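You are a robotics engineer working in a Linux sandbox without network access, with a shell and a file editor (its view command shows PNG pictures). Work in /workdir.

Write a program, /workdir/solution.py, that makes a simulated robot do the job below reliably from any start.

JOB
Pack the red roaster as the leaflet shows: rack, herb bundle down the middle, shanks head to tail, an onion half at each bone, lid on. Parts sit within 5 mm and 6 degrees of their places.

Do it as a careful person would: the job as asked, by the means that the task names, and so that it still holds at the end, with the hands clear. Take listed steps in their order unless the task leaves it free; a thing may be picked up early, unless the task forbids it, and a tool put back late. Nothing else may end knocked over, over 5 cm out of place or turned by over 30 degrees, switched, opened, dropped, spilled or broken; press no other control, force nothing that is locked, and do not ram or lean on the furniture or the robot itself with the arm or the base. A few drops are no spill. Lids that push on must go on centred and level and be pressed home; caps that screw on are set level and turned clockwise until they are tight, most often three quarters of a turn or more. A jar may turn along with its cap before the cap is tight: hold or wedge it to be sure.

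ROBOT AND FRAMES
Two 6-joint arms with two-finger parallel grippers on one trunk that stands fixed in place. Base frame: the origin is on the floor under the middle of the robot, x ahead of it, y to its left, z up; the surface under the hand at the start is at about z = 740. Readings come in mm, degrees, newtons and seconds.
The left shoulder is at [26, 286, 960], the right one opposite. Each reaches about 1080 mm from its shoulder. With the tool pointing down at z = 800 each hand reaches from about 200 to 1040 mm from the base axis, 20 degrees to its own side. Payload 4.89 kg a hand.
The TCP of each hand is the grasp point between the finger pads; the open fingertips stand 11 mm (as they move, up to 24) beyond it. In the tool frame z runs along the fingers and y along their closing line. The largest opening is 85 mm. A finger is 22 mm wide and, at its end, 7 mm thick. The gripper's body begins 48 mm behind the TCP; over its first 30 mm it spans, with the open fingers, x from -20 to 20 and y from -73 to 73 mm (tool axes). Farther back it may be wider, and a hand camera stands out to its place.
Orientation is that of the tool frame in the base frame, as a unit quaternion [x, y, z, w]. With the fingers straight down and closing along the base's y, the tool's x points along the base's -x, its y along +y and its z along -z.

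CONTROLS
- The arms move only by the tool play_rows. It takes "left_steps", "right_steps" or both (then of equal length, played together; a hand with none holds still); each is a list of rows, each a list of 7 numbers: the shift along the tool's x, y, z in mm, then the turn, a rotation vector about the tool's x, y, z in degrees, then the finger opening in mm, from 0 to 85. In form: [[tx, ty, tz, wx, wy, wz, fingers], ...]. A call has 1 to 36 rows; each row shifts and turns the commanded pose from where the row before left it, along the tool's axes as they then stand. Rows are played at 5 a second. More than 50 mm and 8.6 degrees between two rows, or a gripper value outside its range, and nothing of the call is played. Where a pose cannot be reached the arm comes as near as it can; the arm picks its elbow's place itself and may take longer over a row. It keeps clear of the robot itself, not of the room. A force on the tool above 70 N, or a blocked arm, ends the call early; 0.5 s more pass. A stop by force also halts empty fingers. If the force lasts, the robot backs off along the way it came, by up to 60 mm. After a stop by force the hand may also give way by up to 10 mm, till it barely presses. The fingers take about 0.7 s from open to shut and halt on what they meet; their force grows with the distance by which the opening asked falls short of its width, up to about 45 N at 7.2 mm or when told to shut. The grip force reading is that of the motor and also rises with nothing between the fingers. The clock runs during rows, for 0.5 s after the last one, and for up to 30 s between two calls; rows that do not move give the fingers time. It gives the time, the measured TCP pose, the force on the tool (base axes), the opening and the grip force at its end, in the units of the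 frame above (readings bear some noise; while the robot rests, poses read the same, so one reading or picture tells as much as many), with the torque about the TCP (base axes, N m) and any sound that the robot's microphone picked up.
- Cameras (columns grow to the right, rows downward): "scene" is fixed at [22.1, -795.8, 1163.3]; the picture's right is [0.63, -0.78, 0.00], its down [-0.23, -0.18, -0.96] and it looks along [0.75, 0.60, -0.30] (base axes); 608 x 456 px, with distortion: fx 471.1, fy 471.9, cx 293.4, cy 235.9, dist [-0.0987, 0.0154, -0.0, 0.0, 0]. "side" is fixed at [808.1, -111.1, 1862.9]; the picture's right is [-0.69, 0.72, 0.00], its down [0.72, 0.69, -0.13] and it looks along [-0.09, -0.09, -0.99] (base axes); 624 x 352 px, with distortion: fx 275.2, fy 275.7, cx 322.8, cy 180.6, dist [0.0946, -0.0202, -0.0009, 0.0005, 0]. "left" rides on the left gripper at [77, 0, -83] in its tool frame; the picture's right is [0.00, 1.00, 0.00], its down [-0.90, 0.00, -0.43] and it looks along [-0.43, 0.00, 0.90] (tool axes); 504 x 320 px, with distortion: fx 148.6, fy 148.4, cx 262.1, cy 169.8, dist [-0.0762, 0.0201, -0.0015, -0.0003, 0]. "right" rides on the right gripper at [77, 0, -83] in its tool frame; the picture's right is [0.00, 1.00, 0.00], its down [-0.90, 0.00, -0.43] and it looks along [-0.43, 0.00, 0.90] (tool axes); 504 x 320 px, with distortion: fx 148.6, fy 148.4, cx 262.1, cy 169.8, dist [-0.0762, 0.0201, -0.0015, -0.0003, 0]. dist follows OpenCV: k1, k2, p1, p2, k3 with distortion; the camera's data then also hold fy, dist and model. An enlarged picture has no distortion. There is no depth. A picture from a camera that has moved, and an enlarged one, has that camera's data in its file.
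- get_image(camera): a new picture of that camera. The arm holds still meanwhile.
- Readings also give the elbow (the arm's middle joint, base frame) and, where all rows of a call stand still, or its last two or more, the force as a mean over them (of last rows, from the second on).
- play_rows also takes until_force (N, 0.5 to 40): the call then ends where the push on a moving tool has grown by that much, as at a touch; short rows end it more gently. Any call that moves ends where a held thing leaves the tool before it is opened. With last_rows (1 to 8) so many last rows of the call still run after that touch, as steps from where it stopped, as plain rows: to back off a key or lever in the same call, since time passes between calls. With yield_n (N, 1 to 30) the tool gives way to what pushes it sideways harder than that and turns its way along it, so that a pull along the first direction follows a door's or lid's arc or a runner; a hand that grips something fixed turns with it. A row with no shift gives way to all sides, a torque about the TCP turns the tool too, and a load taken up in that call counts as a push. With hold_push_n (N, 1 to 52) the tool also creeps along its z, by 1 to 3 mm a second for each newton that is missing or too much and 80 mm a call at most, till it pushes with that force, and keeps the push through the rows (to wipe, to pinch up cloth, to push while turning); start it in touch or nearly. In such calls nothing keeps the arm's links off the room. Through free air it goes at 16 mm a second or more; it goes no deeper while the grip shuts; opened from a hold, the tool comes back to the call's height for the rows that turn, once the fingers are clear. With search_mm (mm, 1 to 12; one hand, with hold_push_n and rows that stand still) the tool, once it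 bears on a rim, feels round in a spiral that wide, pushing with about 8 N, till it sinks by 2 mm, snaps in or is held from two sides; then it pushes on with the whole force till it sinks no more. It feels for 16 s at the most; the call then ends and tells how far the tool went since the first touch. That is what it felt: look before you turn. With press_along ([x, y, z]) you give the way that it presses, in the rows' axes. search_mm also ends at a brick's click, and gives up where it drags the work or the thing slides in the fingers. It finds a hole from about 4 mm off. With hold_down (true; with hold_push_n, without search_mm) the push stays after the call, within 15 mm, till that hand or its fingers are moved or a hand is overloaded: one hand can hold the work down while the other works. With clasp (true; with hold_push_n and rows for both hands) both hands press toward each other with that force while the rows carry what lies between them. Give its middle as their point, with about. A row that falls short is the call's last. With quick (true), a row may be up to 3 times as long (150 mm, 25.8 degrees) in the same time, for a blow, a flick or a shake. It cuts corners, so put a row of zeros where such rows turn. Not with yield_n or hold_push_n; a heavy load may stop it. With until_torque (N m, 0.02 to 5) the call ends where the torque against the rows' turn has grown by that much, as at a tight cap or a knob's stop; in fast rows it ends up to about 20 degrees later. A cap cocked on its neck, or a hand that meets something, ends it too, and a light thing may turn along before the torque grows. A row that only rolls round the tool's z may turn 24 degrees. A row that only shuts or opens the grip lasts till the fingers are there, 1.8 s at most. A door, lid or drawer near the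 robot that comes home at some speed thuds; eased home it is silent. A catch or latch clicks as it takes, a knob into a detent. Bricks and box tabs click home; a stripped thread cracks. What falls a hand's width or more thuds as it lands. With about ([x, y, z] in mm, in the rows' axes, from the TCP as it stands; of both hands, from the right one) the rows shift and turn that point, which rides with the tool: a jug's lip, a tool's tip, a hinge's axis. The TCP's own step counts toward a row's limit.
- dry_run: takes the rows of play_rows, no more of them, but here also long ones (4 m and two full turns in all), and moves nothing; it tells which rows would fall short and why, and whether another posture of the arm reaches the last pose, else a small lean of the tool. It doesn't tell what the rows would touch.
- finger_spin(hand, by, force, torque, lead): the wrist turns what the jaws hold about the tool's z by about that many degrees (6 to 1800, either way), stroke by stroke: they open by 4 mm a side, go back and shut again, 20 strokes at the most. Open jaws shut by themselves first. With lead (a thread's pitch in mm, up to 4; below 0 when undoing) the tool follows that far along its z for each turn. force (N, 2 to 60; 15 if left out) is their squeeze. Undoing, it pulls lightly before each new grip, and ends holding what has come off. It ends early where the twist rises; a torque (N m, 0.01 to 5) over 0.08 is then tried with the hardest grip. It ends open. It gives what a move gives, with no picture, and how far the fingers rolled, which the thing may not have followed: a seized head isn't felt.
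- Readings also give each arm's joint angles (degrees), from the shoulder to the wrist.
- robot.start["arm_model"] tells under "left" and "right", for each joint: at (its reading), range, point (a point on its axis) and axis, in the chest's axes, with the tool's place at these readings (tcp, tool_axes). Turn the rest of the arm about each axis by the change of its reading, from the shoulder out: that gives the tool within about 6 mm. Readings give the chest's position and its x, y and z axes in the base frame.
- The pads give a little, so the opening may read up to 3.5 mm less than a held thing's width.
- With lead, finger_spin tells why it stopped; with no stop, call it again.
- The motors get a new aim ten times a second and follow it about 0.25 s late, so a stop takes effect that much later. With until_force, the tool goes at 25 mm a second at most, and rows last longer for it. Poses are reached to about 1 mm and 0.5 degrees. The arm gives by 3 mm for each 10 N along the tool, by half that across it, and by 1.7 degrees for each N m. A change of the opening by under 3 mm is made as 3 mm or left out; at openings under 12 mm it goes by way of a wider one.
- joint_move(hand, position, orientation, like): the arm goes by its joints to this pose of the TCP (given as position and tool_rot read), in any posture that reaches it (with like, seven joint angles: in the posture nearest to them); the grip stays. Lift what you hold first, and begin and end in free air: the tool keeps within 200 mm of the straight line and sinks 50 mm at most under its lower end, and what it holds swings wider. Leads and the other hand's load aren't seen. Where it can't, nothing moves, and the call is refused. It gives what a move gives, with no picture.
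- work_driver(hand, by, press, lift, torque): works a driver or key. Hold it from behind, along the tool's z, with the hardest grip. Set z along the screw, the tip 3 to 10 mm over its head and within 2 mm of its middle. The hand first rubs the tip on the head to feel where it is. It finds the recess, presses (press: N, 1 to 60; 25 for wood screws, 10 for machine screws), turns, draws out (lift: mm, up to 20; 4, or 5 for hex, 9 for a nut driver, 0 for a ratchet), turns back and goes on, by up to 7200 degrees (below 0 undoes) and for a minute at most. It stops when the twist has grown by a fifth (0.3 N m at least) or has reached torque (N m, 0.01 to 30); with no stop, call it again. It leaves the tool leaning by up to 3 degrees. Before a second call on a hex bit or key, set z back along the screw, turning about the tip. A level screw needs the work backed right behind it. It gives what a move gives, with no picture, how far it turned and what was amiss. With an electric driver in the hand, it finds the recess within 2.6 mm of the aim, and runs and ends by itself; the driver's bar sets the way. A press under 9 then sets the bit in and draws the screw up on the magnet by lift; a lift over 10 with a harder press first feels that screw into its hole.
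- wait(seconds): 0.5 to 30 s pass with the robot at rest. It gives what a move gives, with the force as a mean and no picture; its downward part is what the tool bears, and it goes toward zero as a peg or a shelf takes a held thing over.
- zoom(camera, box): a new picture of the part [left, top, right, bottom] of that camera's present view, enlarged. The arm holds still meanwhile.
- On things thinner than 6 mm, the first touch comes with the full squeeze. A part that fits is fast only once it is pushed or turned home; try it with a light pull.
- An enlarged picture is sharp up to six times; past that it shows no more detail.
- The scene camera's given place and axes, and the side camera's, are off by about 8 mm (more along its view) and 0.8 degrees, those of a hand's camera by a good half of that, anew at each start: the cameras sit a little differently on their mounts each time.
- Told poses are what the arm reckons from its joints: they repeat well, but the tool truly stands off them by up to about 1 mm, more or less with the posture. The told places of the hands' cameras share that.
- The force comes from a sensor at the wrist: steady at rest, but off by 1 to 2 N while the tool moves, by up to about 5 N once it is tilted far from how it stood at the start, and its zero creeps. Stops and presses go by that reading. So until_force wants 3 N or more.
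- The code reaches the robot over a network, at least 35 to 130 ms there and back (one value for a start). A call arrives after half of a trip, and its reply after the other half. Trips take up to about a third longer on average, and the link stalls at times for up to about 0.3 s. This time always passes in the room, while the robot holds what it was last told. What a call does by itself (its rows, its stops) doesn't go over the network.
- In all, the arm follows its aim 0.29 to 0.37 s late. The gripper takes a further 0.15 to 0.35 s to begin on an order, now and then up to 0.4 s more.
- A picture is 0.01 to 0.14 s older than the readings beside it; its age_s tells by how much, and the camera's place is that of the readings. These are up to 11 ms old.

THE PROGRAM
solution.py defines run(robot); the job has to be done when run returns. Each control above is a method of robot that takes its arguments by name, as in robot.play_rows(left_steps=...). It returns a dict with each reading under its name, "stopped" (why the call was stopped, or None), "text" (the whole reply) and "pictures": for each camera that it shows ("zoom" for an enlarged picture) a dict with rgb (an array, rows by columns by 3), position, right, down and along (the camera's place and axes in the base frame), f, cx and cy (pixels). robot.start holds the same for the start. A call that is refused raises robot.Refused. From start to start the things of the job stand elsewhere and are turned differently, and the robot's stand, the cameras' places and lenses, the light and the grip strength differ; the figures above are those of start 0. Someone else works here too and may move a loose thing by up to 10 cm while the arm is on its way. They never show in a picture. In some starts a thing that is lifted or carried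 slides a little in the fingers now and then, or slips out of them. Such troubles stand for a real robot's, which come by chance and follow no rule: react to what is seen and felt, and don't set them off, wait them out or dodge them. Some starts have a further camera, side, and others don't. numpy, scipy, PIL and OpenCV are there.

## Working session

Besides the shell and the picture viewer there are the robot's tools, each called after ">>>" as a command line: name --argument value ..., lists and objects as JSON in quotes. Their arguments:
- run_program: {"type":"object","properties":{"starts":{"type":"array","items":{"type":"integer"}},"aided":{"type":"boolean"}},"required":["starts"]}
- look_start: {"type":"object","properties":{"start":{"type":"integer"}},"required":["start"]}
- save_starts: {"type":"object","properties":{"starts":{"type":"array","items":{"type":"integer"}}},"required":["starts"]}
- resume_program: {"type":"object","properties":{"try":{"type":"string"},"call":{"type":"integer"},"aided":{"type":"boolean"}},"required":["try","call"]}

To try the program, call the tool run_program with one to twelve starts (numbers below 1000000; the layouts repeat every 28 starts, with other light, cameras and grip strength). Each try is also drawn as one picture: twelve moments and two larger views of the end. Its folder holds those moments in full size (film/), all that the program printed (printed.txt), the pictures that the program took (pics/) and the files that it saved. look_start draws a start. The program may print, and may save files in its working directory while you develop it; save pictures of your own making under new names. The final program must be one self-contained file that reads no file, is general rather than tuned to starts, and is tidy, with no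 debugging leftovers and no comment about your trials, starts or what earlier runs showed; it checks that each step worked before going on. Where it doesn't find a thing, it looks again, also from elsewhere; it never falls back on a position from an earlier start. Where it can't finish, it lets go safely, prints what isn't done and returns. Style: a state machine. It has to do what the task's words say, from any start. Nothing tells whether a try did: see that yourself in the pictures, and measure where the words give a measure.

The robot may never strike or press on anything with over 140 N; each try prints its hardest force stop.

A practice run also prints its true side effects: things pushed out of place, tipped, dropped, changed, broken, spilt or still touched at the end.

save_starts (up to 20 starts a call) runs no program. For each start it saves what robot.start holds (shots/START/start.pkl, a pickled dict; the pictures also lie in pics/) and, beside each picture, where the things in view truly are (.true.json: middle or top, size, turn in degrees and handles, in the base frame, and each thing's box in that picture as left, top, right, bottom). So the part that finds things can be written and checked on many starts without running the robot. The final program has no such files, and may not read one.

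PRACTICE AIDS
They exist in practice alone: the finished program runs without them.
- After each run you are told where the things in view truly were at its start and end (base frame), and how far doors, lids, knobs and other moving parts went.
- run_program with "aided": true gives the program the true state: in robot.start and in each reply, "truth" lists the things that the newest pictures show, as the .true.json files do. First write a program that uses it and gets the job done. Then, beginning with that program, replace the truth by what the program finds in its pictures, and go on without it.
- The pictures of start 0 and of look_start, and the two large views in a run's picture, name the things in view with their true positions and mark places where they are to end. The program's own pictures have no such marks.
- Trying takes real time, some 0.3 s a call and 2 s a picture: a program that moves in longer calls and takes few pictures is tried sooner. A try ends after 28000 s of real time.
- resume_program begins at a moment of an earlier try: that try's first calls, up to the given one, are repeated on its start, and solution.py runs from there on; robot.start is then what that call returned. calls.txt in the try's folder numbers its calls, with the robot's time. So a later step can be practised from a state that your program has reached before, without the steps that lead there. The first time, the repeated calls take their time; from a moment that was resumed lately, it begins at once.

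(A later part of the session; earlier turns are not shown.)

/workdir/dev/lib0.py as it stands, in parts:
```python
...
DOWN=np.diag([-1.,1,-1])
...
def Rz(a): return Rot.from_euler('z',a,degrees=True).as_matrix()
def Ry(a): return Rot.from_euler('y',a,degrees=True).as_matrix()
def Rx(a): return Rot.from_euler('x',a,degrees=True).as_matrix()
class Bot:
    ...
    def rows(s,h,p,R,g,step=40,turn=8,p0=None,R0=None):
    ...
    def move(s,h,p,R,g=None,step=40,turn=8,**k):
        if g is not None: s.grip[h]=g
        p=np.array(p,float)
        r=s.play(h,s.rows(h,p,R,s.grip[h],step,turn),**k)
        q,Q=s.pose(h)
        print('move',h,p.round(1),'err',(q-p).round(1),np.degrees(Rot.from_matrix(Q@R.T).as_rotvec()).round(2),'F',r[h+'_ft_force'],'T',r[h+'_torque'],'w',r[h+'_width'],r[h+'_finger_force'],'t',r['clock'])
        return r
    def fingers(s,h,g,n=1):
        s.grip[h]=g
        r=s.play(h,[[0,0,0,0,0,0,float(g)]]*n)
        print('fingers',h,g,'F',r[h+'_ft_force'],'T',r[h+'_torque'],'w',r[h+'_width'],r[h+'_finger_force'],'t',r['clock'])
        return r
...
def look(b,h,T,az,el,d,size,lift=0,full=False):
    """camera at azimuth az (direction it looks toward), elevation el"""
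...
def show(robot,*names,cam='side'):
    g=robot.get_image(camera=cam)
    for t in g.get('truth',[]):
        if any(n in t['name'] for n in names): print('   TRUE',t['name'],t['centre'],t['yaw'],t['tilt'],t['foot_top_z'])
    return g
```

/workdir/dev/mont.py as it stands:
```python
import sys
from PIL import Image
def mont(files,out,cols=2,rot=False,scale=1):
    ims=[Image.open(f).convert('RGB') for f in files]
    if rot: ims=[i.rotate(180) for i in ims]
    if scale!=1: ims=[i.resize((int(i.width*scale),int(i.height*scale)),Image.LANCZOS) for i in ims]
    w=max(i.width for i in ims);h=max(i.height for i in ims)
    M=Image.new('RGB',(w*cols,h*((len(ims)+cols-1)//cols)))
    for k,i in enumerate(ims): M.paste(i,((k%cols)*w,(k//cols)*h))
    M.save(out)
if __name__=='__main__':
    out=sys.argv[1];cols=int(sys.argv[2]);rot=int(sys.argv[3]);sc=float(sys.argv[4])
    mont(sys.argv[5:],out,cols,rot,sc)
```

```bash
cd /workdir; grep "TRUE\|===\|fingers left [45]" runs/009_start0/printed.txt | cut -c1-120; cd runs/009_start0/pics; ls *zoom.png | tr '\n' ' ';  python3 /workdir/dev/mont.py /workdir/pics/m.png 4 1 0.8 $(ls *zoom.png | tail -n 20)
```

```text
   TRUE [721.0, 400.0, 767.0] -1.0 0 [741.0, 793.0]
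=== roll 10
fingers left 57 F [-0.6, -0.4, -1.0] T [0.05, -0.09, 0.03] w 57.1 0.0 t 109.7
fingers left 50.5 F [-0.4, -0.9, -0.1] T [0.02, -0.05, 0.02] w 52.4 6.5 t 111.0
   TRUE [721.0, 400.0, 769.0] 0.0 10 [738.0, 800.0]
   TRUE [720.0, 404.0, 767.0] -2.0 0 [741.0, 793.0]
=== roll 18
fingers left 57 F [0.2, 0.2, -0.3] T [-0.04, 0.02, 0.02] w 57.1 0.1 t 127.4
fingers left 50.5 F [-0.5, -1.0, 0.6] T [-0.07, 0.06, 0.01] w 52.1 5.7 t 129.4
   TRUE [721.0, 406.0, 765.0] 3.0 26 [716.0, 813.0]
   TRUE [721.0, 401.0, 764.0] 6.0 35 [714.0, 814.0]
=== roll 26
fingers left 57 F [-0.9, 0.2, -0.6] T [-0.04, -0.11, 0.05] w 57.7 0.1 t 155.8
fingers left 50.5 F [-1.2, -0.1, -0.1] T [-0.06, -0.16, 0.05] w 52.4 5.5 t 157.1
   TRUE [722.0, 401.0, 764.0] 13.0 60 [716.0, 812.0]
   TRUE [719.0, 403.0, 765.0] 12.0 53 [723.0, 807.0]
=== roll 34
fingers left 57 F [-0.6, 0.3, -0.2] T [-0.04, -0.07, 0.05] w 56.8 0.2 t 184.9
fingers left 50.5 F [-1.2, -0.4, 2.7] T [0.01, -0.04, 0.03] w 52.4 10.1 t 186.0
   TRUE [719.0, 403.0, 767.0] 16.0 88 [736.0, 797.0]
   TRUE [724.0, 399.0, 761.0] 19.0 103 [718.0, 805.0]
=== roll 42
fingers left 57 F [-0.6, 0.0, -1.4] T [-0.06, -0.07, 0.07] w 56.8 0.1 t 214.0
fingers left 50.5 F [-0.8, 0.4, -1.0] T [-0.08, -0.05, 0.06] w 52.1 3.9 t 215.1
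   TRUE [722.0, 402.0, 761.0] 30.0 145 [710.0, 813.0]
   TRUE [720.0, 398.0, 762.0] 30.0 152 [719.0, 804.0]
=== roll 42
fingers left 57 F [-1.1, 0.0, 0.1] T [0.0, -0.14, 0.09] w 57.7 0.2 t 244.2
fingers left 50.5 F [-1.1, 0.0, 0.5] T [0.03, -0.11, 0.08] w 52.1 4.2 t 245.5
   TRUE [717.0, 401.0, 761.0] 37.0 160 [715.0, 807.0]
   TRUE [718.0, 395.0, 762.0] 40.0 150 [719.0, 805.0]
=== roll 42
fingers left 57 F [-0.2, -0.2, 0.8] T [-0.03, -0.02, 0.03] w 57.7 0.1 t 275.8
fingers left 50.5 F [-0.7, 0.2, 1.2] T [0.01, -0.03, 0.05] w 52.4 6.0 t 277.1
   TRUE [715.0, 399.0, 762.0] 43.0 109 [721.0, 802.0]
   TRUE [715.0, 399.0, 762.0] 43.0 110 [722.0, 802.0]
=== roll 42
fingers left 57 F [-0.6, 0.0, 0.8] T [0.02, -0.04, 0.05] w 56.8 0.1 t 307.4
fingers left 50.5 F [-0.8, 0.2, 0.7] T [0.0, -0.07, 0.06] w 51.2 1.2 t 308.7
fingers left 47.4 F [-1.0, 0.0, 0.8] T [0.01, -0.1, 0.08] w 49.6 9.8 t 310.7
   TRUE [713.0, 401.0, 767.0] 47.0 69 [728.0, 806.0]
   TRUE [716.0, 400.0, 765.0] 47.0 62 [722.0, 808.0]
161_zoom.png 179_zoom.png 182_zoom.png 186_zoom.png 189_zoom.png 206_zoom.png 209_zoom.png 213_zoom.png 216_zoom.png 233_zoom.png 236_zoom.png 239_zoom.png 243_zoom.png 259_zoom.png 262_zoom.png 266_zoom.png 269_zoom.png 285_zoom.png 289_zoom.png 292_zoom.png 295_zoom.png 311_zoom.png 315_zoom.png 318_zoom.png 321_zoom.png 338_zoom.png 342_zoom.png 345_zoom.png 348_zoom.png 
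```

View /workdir/pics/m.png

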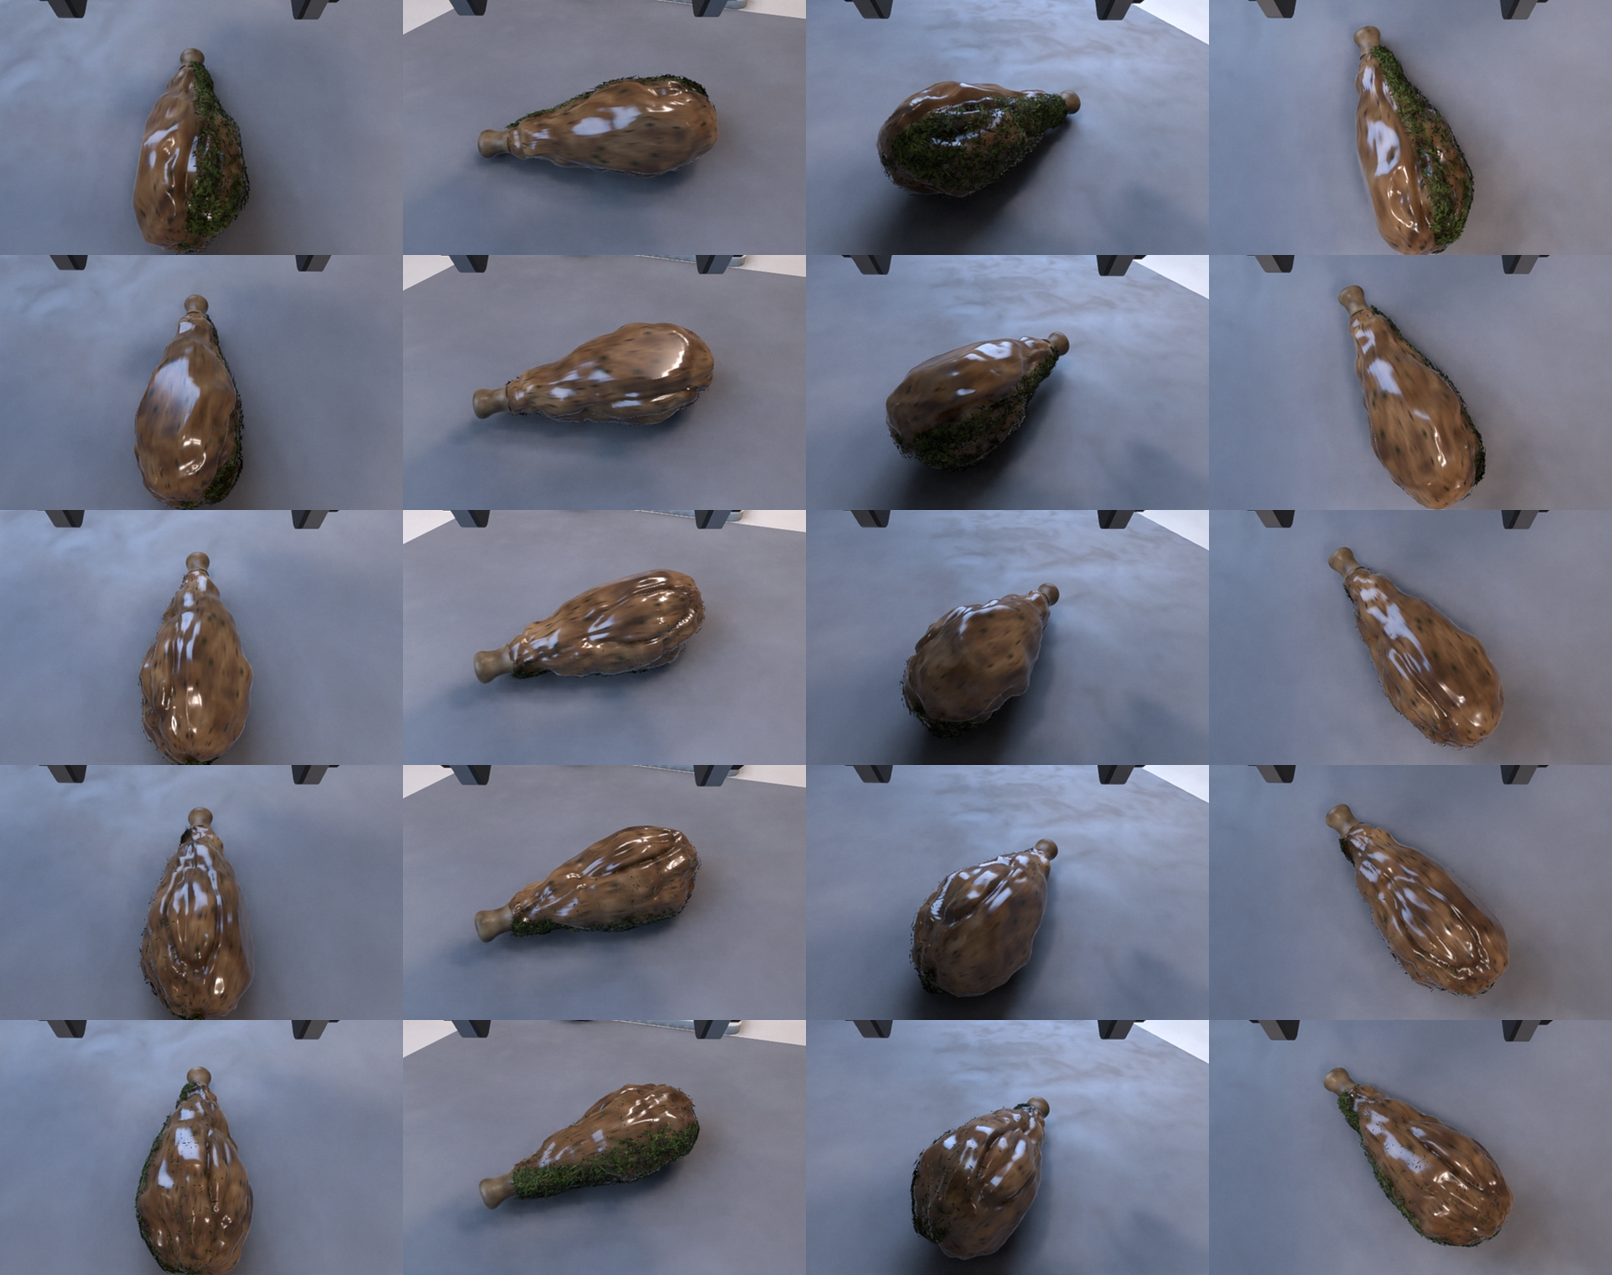

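```bash
cd /workdir; cat > dev/x6.py <<'E'
def run(robot):
    b=Bot(robot)
    b.move('left',[700,300,900],DOWN,g=60)
    # onion 2 to the mat
    g=np.array([839,13,752+3+21.]);R=DOWN
    b.move('left',g+[0,0,80],R)
    b.move('left',g,R,step=15)
    for w in (52,48.9,45.8,42.7,39.6):
        r=b.fingers('left',w)
        if r['left_finger_force']>14: break
    robot.get_image(camera='left')
    b.move('left',g+[0,0,90],R,step=15)
    print(robot.wait(seconds=1)['left_mean force'])
    robot.zoom(camera='left',box=[180,130,340,260])
    show(robot,'onion')
    g=np.array([720,560,741+3+21.])
    b.move('left',g+[0,0,100],R);b.move('left',g+[0,0,0.5],R,step=12);b.fingers('left',60);b.move('left',g+[0,0,100],R,g=85)
    show(robot,'onion')
    for az,el in ((0,85),(0,50),(0,12),(-60,25),(-90,55),(60,12),(90,40)): look(b,'left',[720,560,755],az,el,190,60,8)
    b.move('left',[750,300,900],DOWN,g=45)
    R=Rz(90)@Rx(0)@DOWN
    R=Ry(-10)@Rx(-20)@R
    c=np.array([970,122,761.])
    g=c-R[:,2]*(22-4)
    print(robot.dry_run(left_steps=b.rows('left',g,R,45))['text'])
    b.move('left',g-R[:,2]*60+[-30,0,0],R,g=36)
    b.move('left',g-R[:,2]*25,R,g=36)
    b.move('left',g,R,step=5,until_force=4)
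    for w in (27,23.9,20.8,17.7,14.6):
        r=b.fingers('left',w)
        if r['left_finger_force']>14: break
    robot.get_image(camera='left')
    b.move('left',g+[-20,0,80],R,step=15)
    print(robot.wait(seconds=1)['left_mean force'])
    robot.zoom(camera='left',box=[160,100,360,260])
    show(robot,'herb')
    g=g-c+[830,700-170,750.5]
    b.move('left',g+[0,0,100],R);b.move('left',g,R,step=12);b.fingers('left',36);b.move('left',g+[0,0,100],R);b.fingers('left',85)
    show(robot,'herb')
    for az,el in ((90,85),(90,50),(90,25),(45,40),(0,85),(0,50),(0,25),(-45,35),(-90,25),(-90,55)): look(b,'left',[830,530,750],az,el,180,90,8)
    b.move('left',[650,400,950],DOWN,g=70)
    # second shank, firmer
    R=Rz(-1)@DOWN;g=np.array([723-20,23,786.])
    b.move('left',g+[0,0,100],R);b.move('left',g,R,step=20)
    for w in (57,53.5,50,46.9): r=b.fingers('left',w,2)
    b.fingers('left',70);b.move('left',g+[0,0,100],R);b.move('left',[550,400,1000],DOWN)
    # lid
    R=Rz(1)@DOWN;g=np.array([753,-538,797.])
    b.move('right',g+[0,0,100],R,g=60);b.move('right',g,R,step=20)
    b.fingers('right',0)
    b.move('right',g+[0,0,30],R,step=10);print(robot.wait(seconds=1)['right_mean force']);show(robot,'lid')
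    robot.zoom(camera='scene',box=[350,240,530,380])
    b.move('right',g+[0,0,120],R,step=20);robot.get_image(camera='right')
    R=Rz(2)@DOWN;g=np.array([752,-324,797.])
    b.move('right',g+[0,0,120],R,step=20);robot.get_image(camera='right');show(robot,'lid')
    robot.zoom(camera='scene',box=[250,170,430,320])
    b.move('right',g+[0,0,70],R,step=2.5,until_force=15);show(robot,'lid','roaster')
    b.fingers('right',60);b.move('right',g+[0,0,200],R,g=85);show(robot,'lid','roaster')
    for az,el in ((0,88),(0,25),(60,40)): look(b,'right',[752,-324,840],az,el,260,280,10)
E
cat dev/lib0.py dev/x6.py > solution.py
```

```text
(no output)
```

>>> resume_program --try "runs/008_start0" --call 124 --aided true

```text
start 0: the program ran to its end; ended at 246 s after 127 calls; force stops 0; side effects: none; picture: runs/010_start0/film.png
truly, at the start (base frame, mm): red roaster middle [752.0, -324.0, 784.0], turned -88.0 degrees; roasting rack middle [750.0, -125.0, 771.0], turned -95.0 degrees; seared lamb shank middle [724.0, 101.0, 778.0], turned -1.0 degrees; red onion half middle [834.0, 146.0, 763.0], turned 82.0 degrees; seared lamb shank middle [723.0, 23.0, 778.0], turned -1.0 degrees; red onion half middle [839.0, 13.0, 766.0], turned 86.0 degrees; herb bundle middle [970.0, 122.0, 761.0], turned 180.0 degrees; red roaster lid middle [753.0, -538.0, 770.0], turned -89.0 degrees; white prep board middle [815.0, 61.0, 746.0], turned -91.0 degrees
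truly, at the end (base frame, mm): red roaster middle [752.0, -324.0, 784.0], turned -88.0 degrees; roasting rack middle [750.0, -125.0, 771.0], turned -95.0 degrees; seared lamb shank middle [721.0, 400.0, 767.0], turned -1.0 degrees; red onion half middle [834.0, 146.0, 763.0], turned 82.0 degrees; seared lamb shank middle [723.0, 21.0, 778.0], turned 0.0 degrees; red onion half middle [720.0, 560.0, 755.0], turned 85.0 degrees; herb bundle middle [831.0, 529.0, 750.0], turned -179.0 degrees; red roaster lid middle [752.0, -324.0, 850.0], turned -88.0 degrees; leaflet middle [1069.0, -321.0, 873.0], turned -99.0 degrees
11.5
fingers left 46.9 F [-0.2, 0.1, 0.0] T [-0.04, -0.01, 0.0] w 50.7 17.5 t 213.0
fingers left 70 F [0.2, 0.1, -0.3] T [-0.02, 0.02, 0.01] w 70.0 0.1 t 214.3
move left [703.  23. 886.] err [0.2 0.1 0.7] [ 0.11 -0.34  0.08] F [0.7, 0.1, -0.3] T [-0.02, 0.09, -0.01] w 70.0 0.0 t 215.6
move left [ 550.  400. 1000.] err [-1.3  0.2 -0.3] [-0.23  0.    0.11] F [0.6, 0.2, 0.0] T [-0.04, 0.09, 0.0] w 70.0 0.1 t 218.5
move right [ 753. -538.  897.] err [ 0.1 -0.7 -0.3] [-0.23  0.11  0.03] F [0.0, 0.7, 0.5] T [-0.12, -0.04, 0.01] w 60.5 0.2 t 220.7
move right [ 753. -538.  797.] err [-0.1  1.   0.6] [ 0.23 -0.23  0.03] F [-0.2, 0.2, 0.5] T [-0.04, -0.03, 0.02] w 60.5 0.1 t 222.4
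fingers right 0 F [0.5, -0.3, 0.5] T [-0.12, 0.02, -0.01] w 37.5 44.6 t 224.6
move right [ 753. -538.  827.] err [-0.2  0.3 -0.4] [ 0.46  0.12 -0.08] F [0.3, 1.1, -4.7] T [-0.13, 0.03, 0.03] w 37.5 44.2 t 226.0
[-0.03, 0.61, -4.66]
   TRUE red roaster lid [753.0, -538.0, 798.0] -89.0 1 [767.0, 830.0]
move right [ 753. -538.  917.] err [-0.2 -0.3 -0.1] [ 0.   -0.23 -0.08] F [0.1, 0.5, -4.8] T [-0.05, 0.05, 0.03] w 37.5 44.4 t 229.3
move right [ 752. -324.  917.] err [-0.4  0.7 -0.4] [-0.23 -0.12  0.29] F [0.3, 0.0, -4.8] T [0.01, 0.02, -0.01] w 37.5 44.3 t 232.3
   TRUE red roaster lid [751.0, -323.0, 888.0] -87.0 0 [858.0, 919.0]
STOP stopped in row 20 (right hand): the force on the tool changed by as much as was asked; the commanded pose now lies on the row's line, as far along as the tool got
move right [ 752. -324.  867.] err [ 0.2  0.1 10.8] [-0.    0.11 -0.17] F [-0.4, 0.4, -1.7] T [-0.29, -0.11, 0.04] w 37.5 44.4 t 237.1
   TRUE red roaster [752.0, -324.0, 784.0] -88.0 0 [740.0, 828.0]
   TRUE red roaster lid [752.0, -324.0, 850.0] -88.0 0 [820.0, 880.0]
fingers right 60 F [-0.2, -0.1, 0.8] T [0.01, -0.03, 0.02] w 60.8 0.1 t 238.5
move right [ 752. -324.  997.] err [-0.4  0.1 -0.4] [0.   0.   0.29] F [0.1, 0.8, 0.2] T [-0.11, 0.01, -0.01] w 85.1 0.0 t 239.8
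   TRUE red roaster [752.0, -324.0, 784.0] -88.0 0 [740.0, 828.0]
   TRUE red roaster lid [752.0, -324.0, 850.0] -88.0 0 [820.0, 880.0]
move right [ 798.5 -324.  1001.2] err [ 0.   0.2 -0.2] [-0.01 -0.15 -0.11] F [-0.1, 0.2, 0.4] T [0.0, -0.04, 0.02] w 85.1 0.1 t 241.3
move right [ 629.5 -324.   954.6] err [-1.1 -0.1  1. ] [0.   0.24 0.  ] F [0.9, 0.9, 0.7] T [-0.13, 0.12, -0.07] w 85.1 0.0 t 243.7
move right [ 707.7 -400.8  982.4] err [ 1.1  0.1 -0.4] [ 0.03 -0.11 -0.07] F [0.7, 0.8, 0.2] T [-0.1, 0.07, -0.01] w 85.1 0.1 t 246.1
```

```bash
cd /workdir; grep "TRUE\|===\|fingers left\|^\[\|DRY\|STOP\|reach\|short" runs/010_start0/printed.txt | cut -c1-150; cd runs/010_start0/pics; ls *zoom.png | tr '\n' ' ';  python3 /workdir/dev/mont.py /workdir/pics/m.png 4 1 0.8 $(ls *zoom.png | tail -n 24 | head -19);  python3 /workdir/dev/mont.py /workdir/pics/m2.png 3 0 0.9 $(ls *zoom.png | tail -n 5) $(ls *right.png | tail -2)
```

```text
fingers left 52 F [0.6, 0.2, -0.5] T [-0.03, 0.08, 0.03] w 52.4 0.2 t 112.0
fingers left 48.9 F [0.4, 0.3, -0.5] T [-0.04, 0.04, 0.02] w 49.3 0.1 t 113.6
fingers left 45.8 F [0.4, 0.2, -0.3] T [-0.03, 0.04, 0.02] w 46.5 0.1 t 115.2
fingers left 42.7 F [0.5, 0.3, -0.1] T [-0.01, 0.06, 0.03] w 45.6 10.0 t 116.8
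fingers left 39.6 F [0.4, 0.5, -0.3] T [-0.06, 0.04, 0.03] w 45.6 25.1 t 118.1
[0.13, -0.02, -1.79]
   TRUE red onion half [834.0, 146.0, 763.0] 82.0 25 [739.0, 786.0]
   TRUE red onion half [838.0, 13.0, 856.0] 86.0 0 [842.0, 871.0]
fingers left 60 F [0.7, 0.3, 0.3] T [-0.05, 0.1, 0.02] w 59.9 0.1 t 129.4
   TRUE red onion half [834.0, 146.0, 763.0] 82.0 25 [739.0, 786.0]
   TRUE red onion half [720.0, 560.0, 755.0] 85.0 0 [741.0, 769.0]
every row is in reach
STOP stopped in row 6 (left hand): the force on the tool changed by as much as was asked; the commanded pose now lies on the row's line, as far along 
fingers left 27 F [-1.0, 0.3, -0.7] T [-0.07, -0.13, 0.07] w 27.2 0.1 t 157.7
fingers left 23.9 F [-1.0, 0.5, -0.6] T [-0.09, -0.12, 0.07] w 24.1 0.0 t 159.3
fingers left 20.8 F [-1.0, 0.3, -0.5] T [-0.07, -0.12, 0.07] w 21.3 0.0 t 160.9
fingers left 17.7 F [-1.0, 0.2, -0.4] T [-0.06, -0.12, 0.06] w 19.3 7.2 t 162.5
fingers left 14.6 F [-1.0, 0.4, -0.5] T [-0.08, -0.14, 0.06] w 18.5 16.2 t 163.8
[-0.51, 0.08, -0.19]
   TRUE herb bundle [951.0, 120.0, 837.0] -179.0 0 [828.0, 847.0]
fingers left 36 F [-0.5, -0.4, -0.1] T [0.06, -0.06, 0.08] w 36.1 0.1 t 176.6
fingers left 85 F [-1.1, -0.4, 0.1] T [0.07, -0.14, 0.08] w 85.1 0.2 t 179.4
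   TRUE herb bundle [831.0, 529.0, 750.0] -179.0 0 [741.0, 759.0]
fingers left 57 F [-0.8, 0.5, -1.0] T [0.01, -0.09, 0.01] w 57.1 1.0 t 208.1
fingers left 53.5 F [-0.6, 0.0, -1.2] T [0.03, -0.08, 0.01] w 53.5 0.8 t 209.2
fingers left 50 F [-0.2, 0.1, 1.4] T [0.02, -0.03, 0.0] w 52.4 8.0 t 211.5
fingers left 46.9 F [-0.2, 0.1, 0.0] T [-0.04, -0.01, 0.0] w 50.7 17.5 t 213.0
fingers left 70 F [0.2, 0.1, -0.3] T [-0.02, 0.02, 0.01] w 70.0 0.1 t 214.3
[-0.03, 0.61, -4.66]
   TRUE red roaster lid [753.0, -538.0, 798.0] -89.0 1 [767.0, 830.0]
   TRUE red roaster lid [751.0, -323.0, 888.0] -87.0 0 [858.0, 919.0]
STOP stopped in row 20 (right hand): the force on the tool changed by as much as was asked; the commanded pose now lies on the row's line, as far alon
   TRUE red roaster [752.0, -324.0, 784.0] -88.0 0 [740.0, 828.0]
   TRUE red roaster lid [752.0, -324.0, 850.0] -88.0 0 [820.0, 880.0]
   TRUE red roaster [752.0, -324.0, 784.0] -88.0 0 [740.0, 828.0]
   TRUE red roaster lid [752.0, -324.0, 850.0] -88.0 0 [820.0, 880.0]
158_zoom.png 168_zoom.png 171_zoom.png 174_zoom.png 178_zoom.png 181_zoom.png 184_zoom.png 188_zoom.png 204_zoom.png 215_zoom.png 218_zoom.png 221_zoom.png 224_zoom.png 228_zoom.png 231_zoom.png 234_zoom.png 237_zoom.png 240_zoom.png 244_zoom.png 263_zoom.png 270_zoom.png 278_zoom.png 281_zoom.png 285_zoom.png 
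```

View /workdir/pics/m.png

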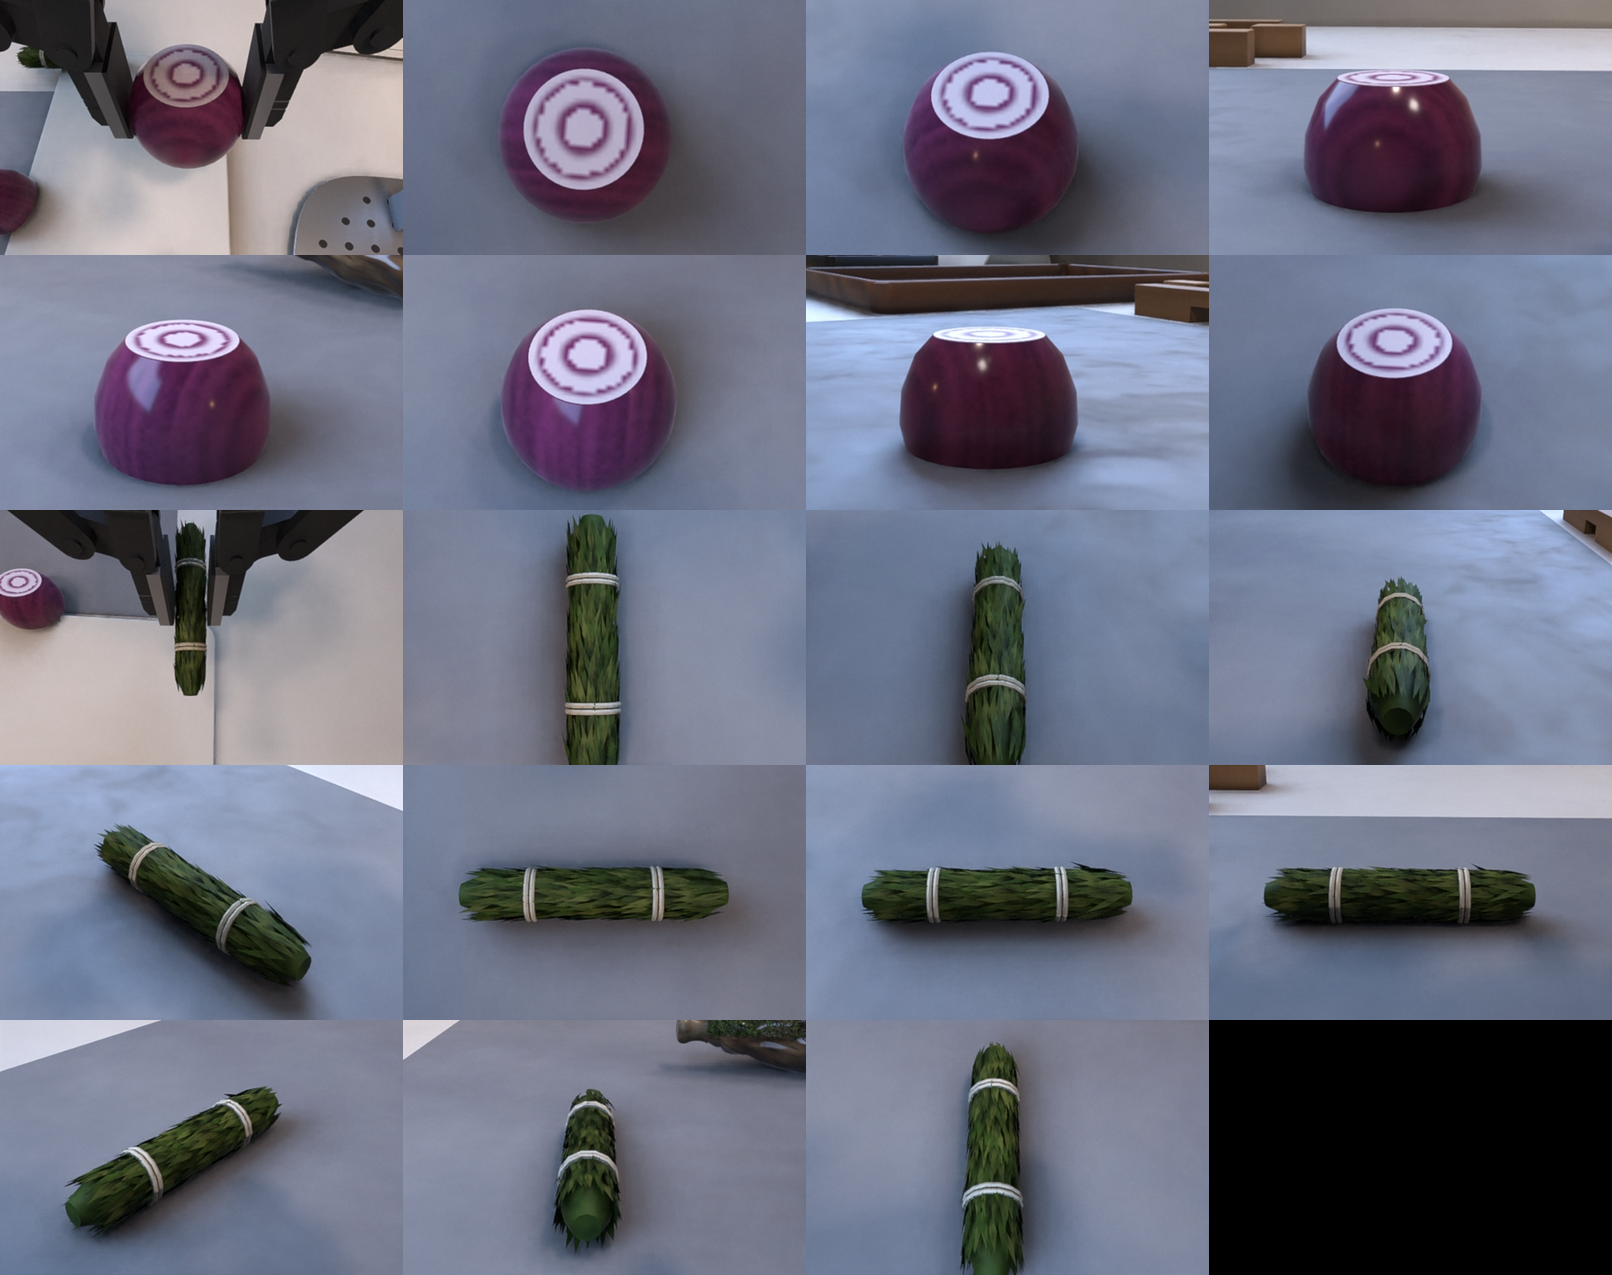

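View /workdir/pics/m2.png

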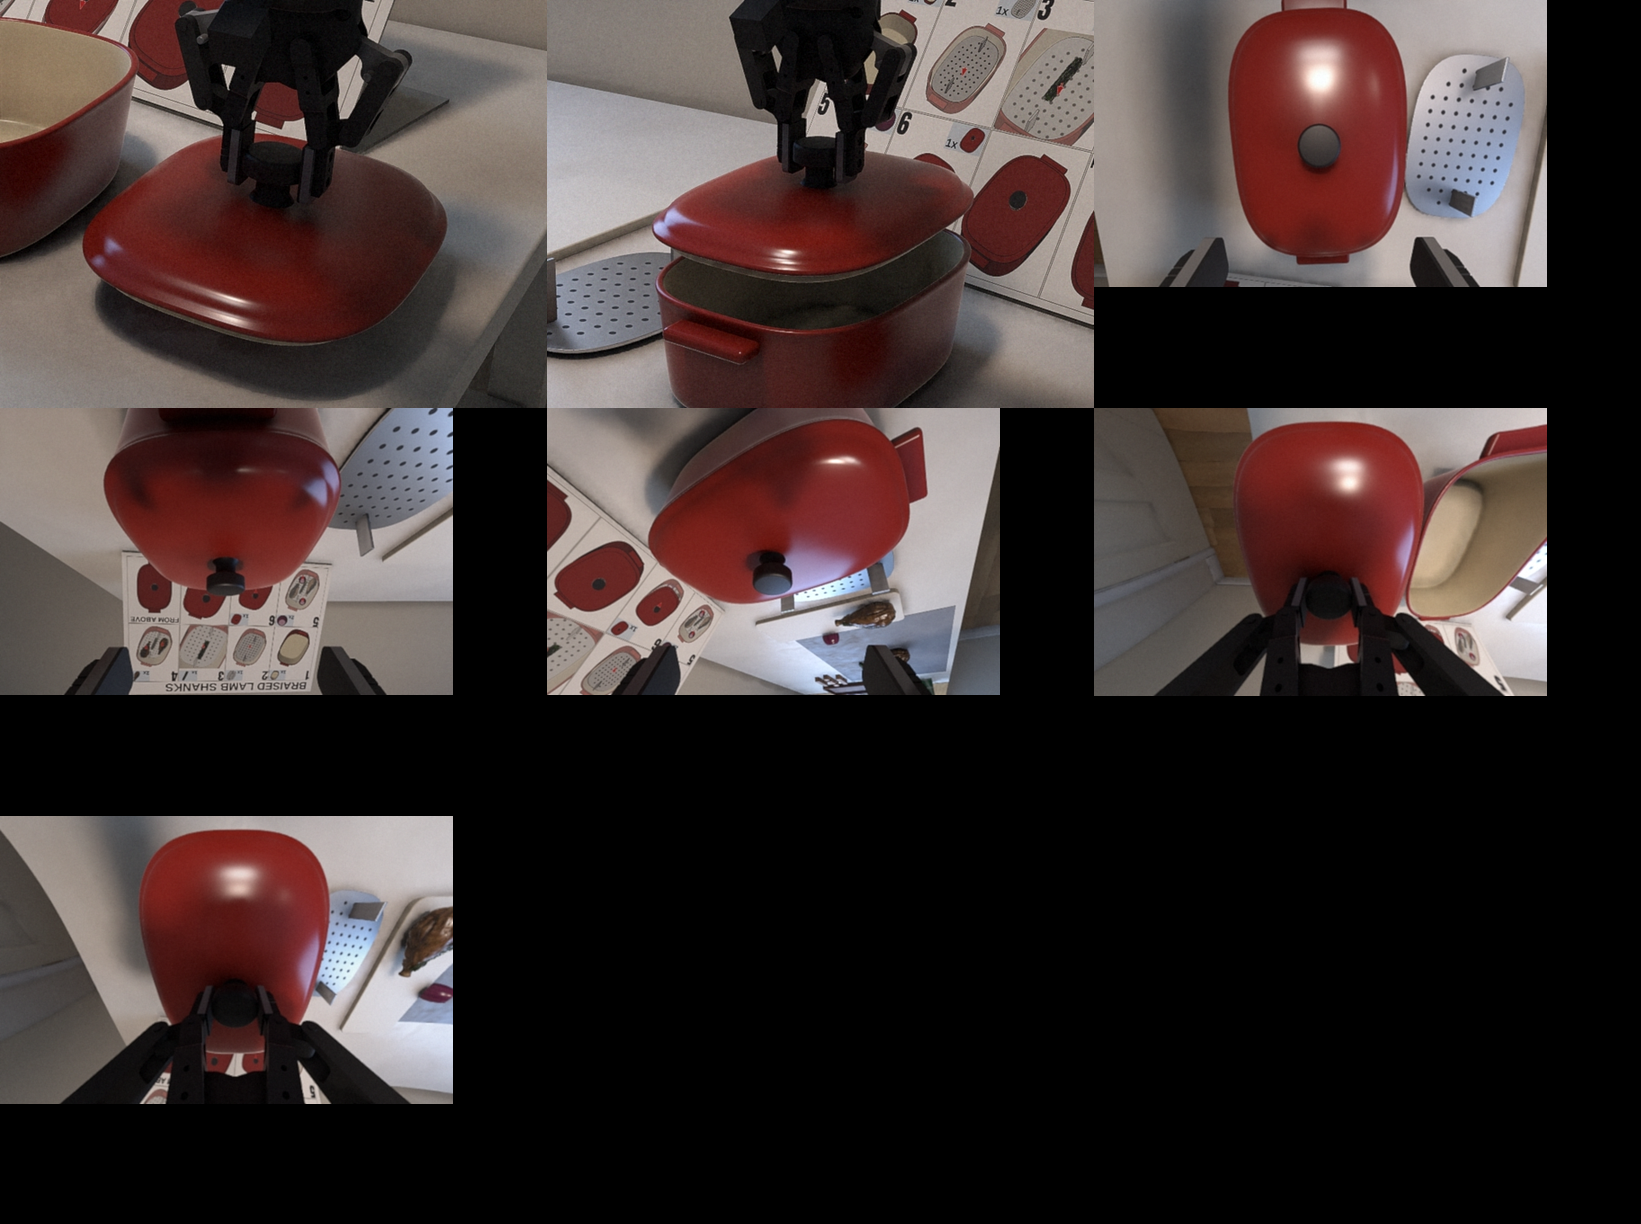

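```bash
cd /workdir; python3 -c "
from PIL import Image
import numpy as np
def g(f,s):
    im=Image.open(f).rotate(180); im=im.resize((im.width*s,im.height*s),Image.BICUBIC)
    a=np.array(im)/255.; a=np.clip(a/np.percentile(a,99),0,1)**0.7
    return Image.fromarray((a*255).astype('uint8'))
g('runs/006_start0/pics/122_zoom.png',4).crop((400,0,1600,1276)).save('pics/m.png')
g('runs/005_start0/pics/018_zoom.png',4).crop((500,0,2016,1276)).save('pics/m2.png')
"; ls runs/005_start0/pics/*zoom.png
```

```text
runs/005_start0/pics/003_zoom.png
runs/005_start0/pics/005_zoom.png
runs/005_start0/pics/006_zoom.png
runs/005_start0/pics/009_zoom.png
runs/005_start0/pics/010_zoom.png
runs/005_start0/pics/012_zoom.png
runs/005_start0/pics/013_zoom.png
runs/005_start0/pics/015_zoom.png
runs/005_start0/pics/016_zoom.png
runs/005_start0/pics/018_zoom.png
runs/005_start0/pics/019_zoom.png
runs/005_start0/pics/022_zoom.png
runs/005_start0/pics/023_zoom.png
runs/005_start0/pics/025_zoom.png
runs/005_start0/pics/026_zoom.png
runs/005_start0/pics/028_zoom.png
runs/005_start0/pics/029_zoom.png
```

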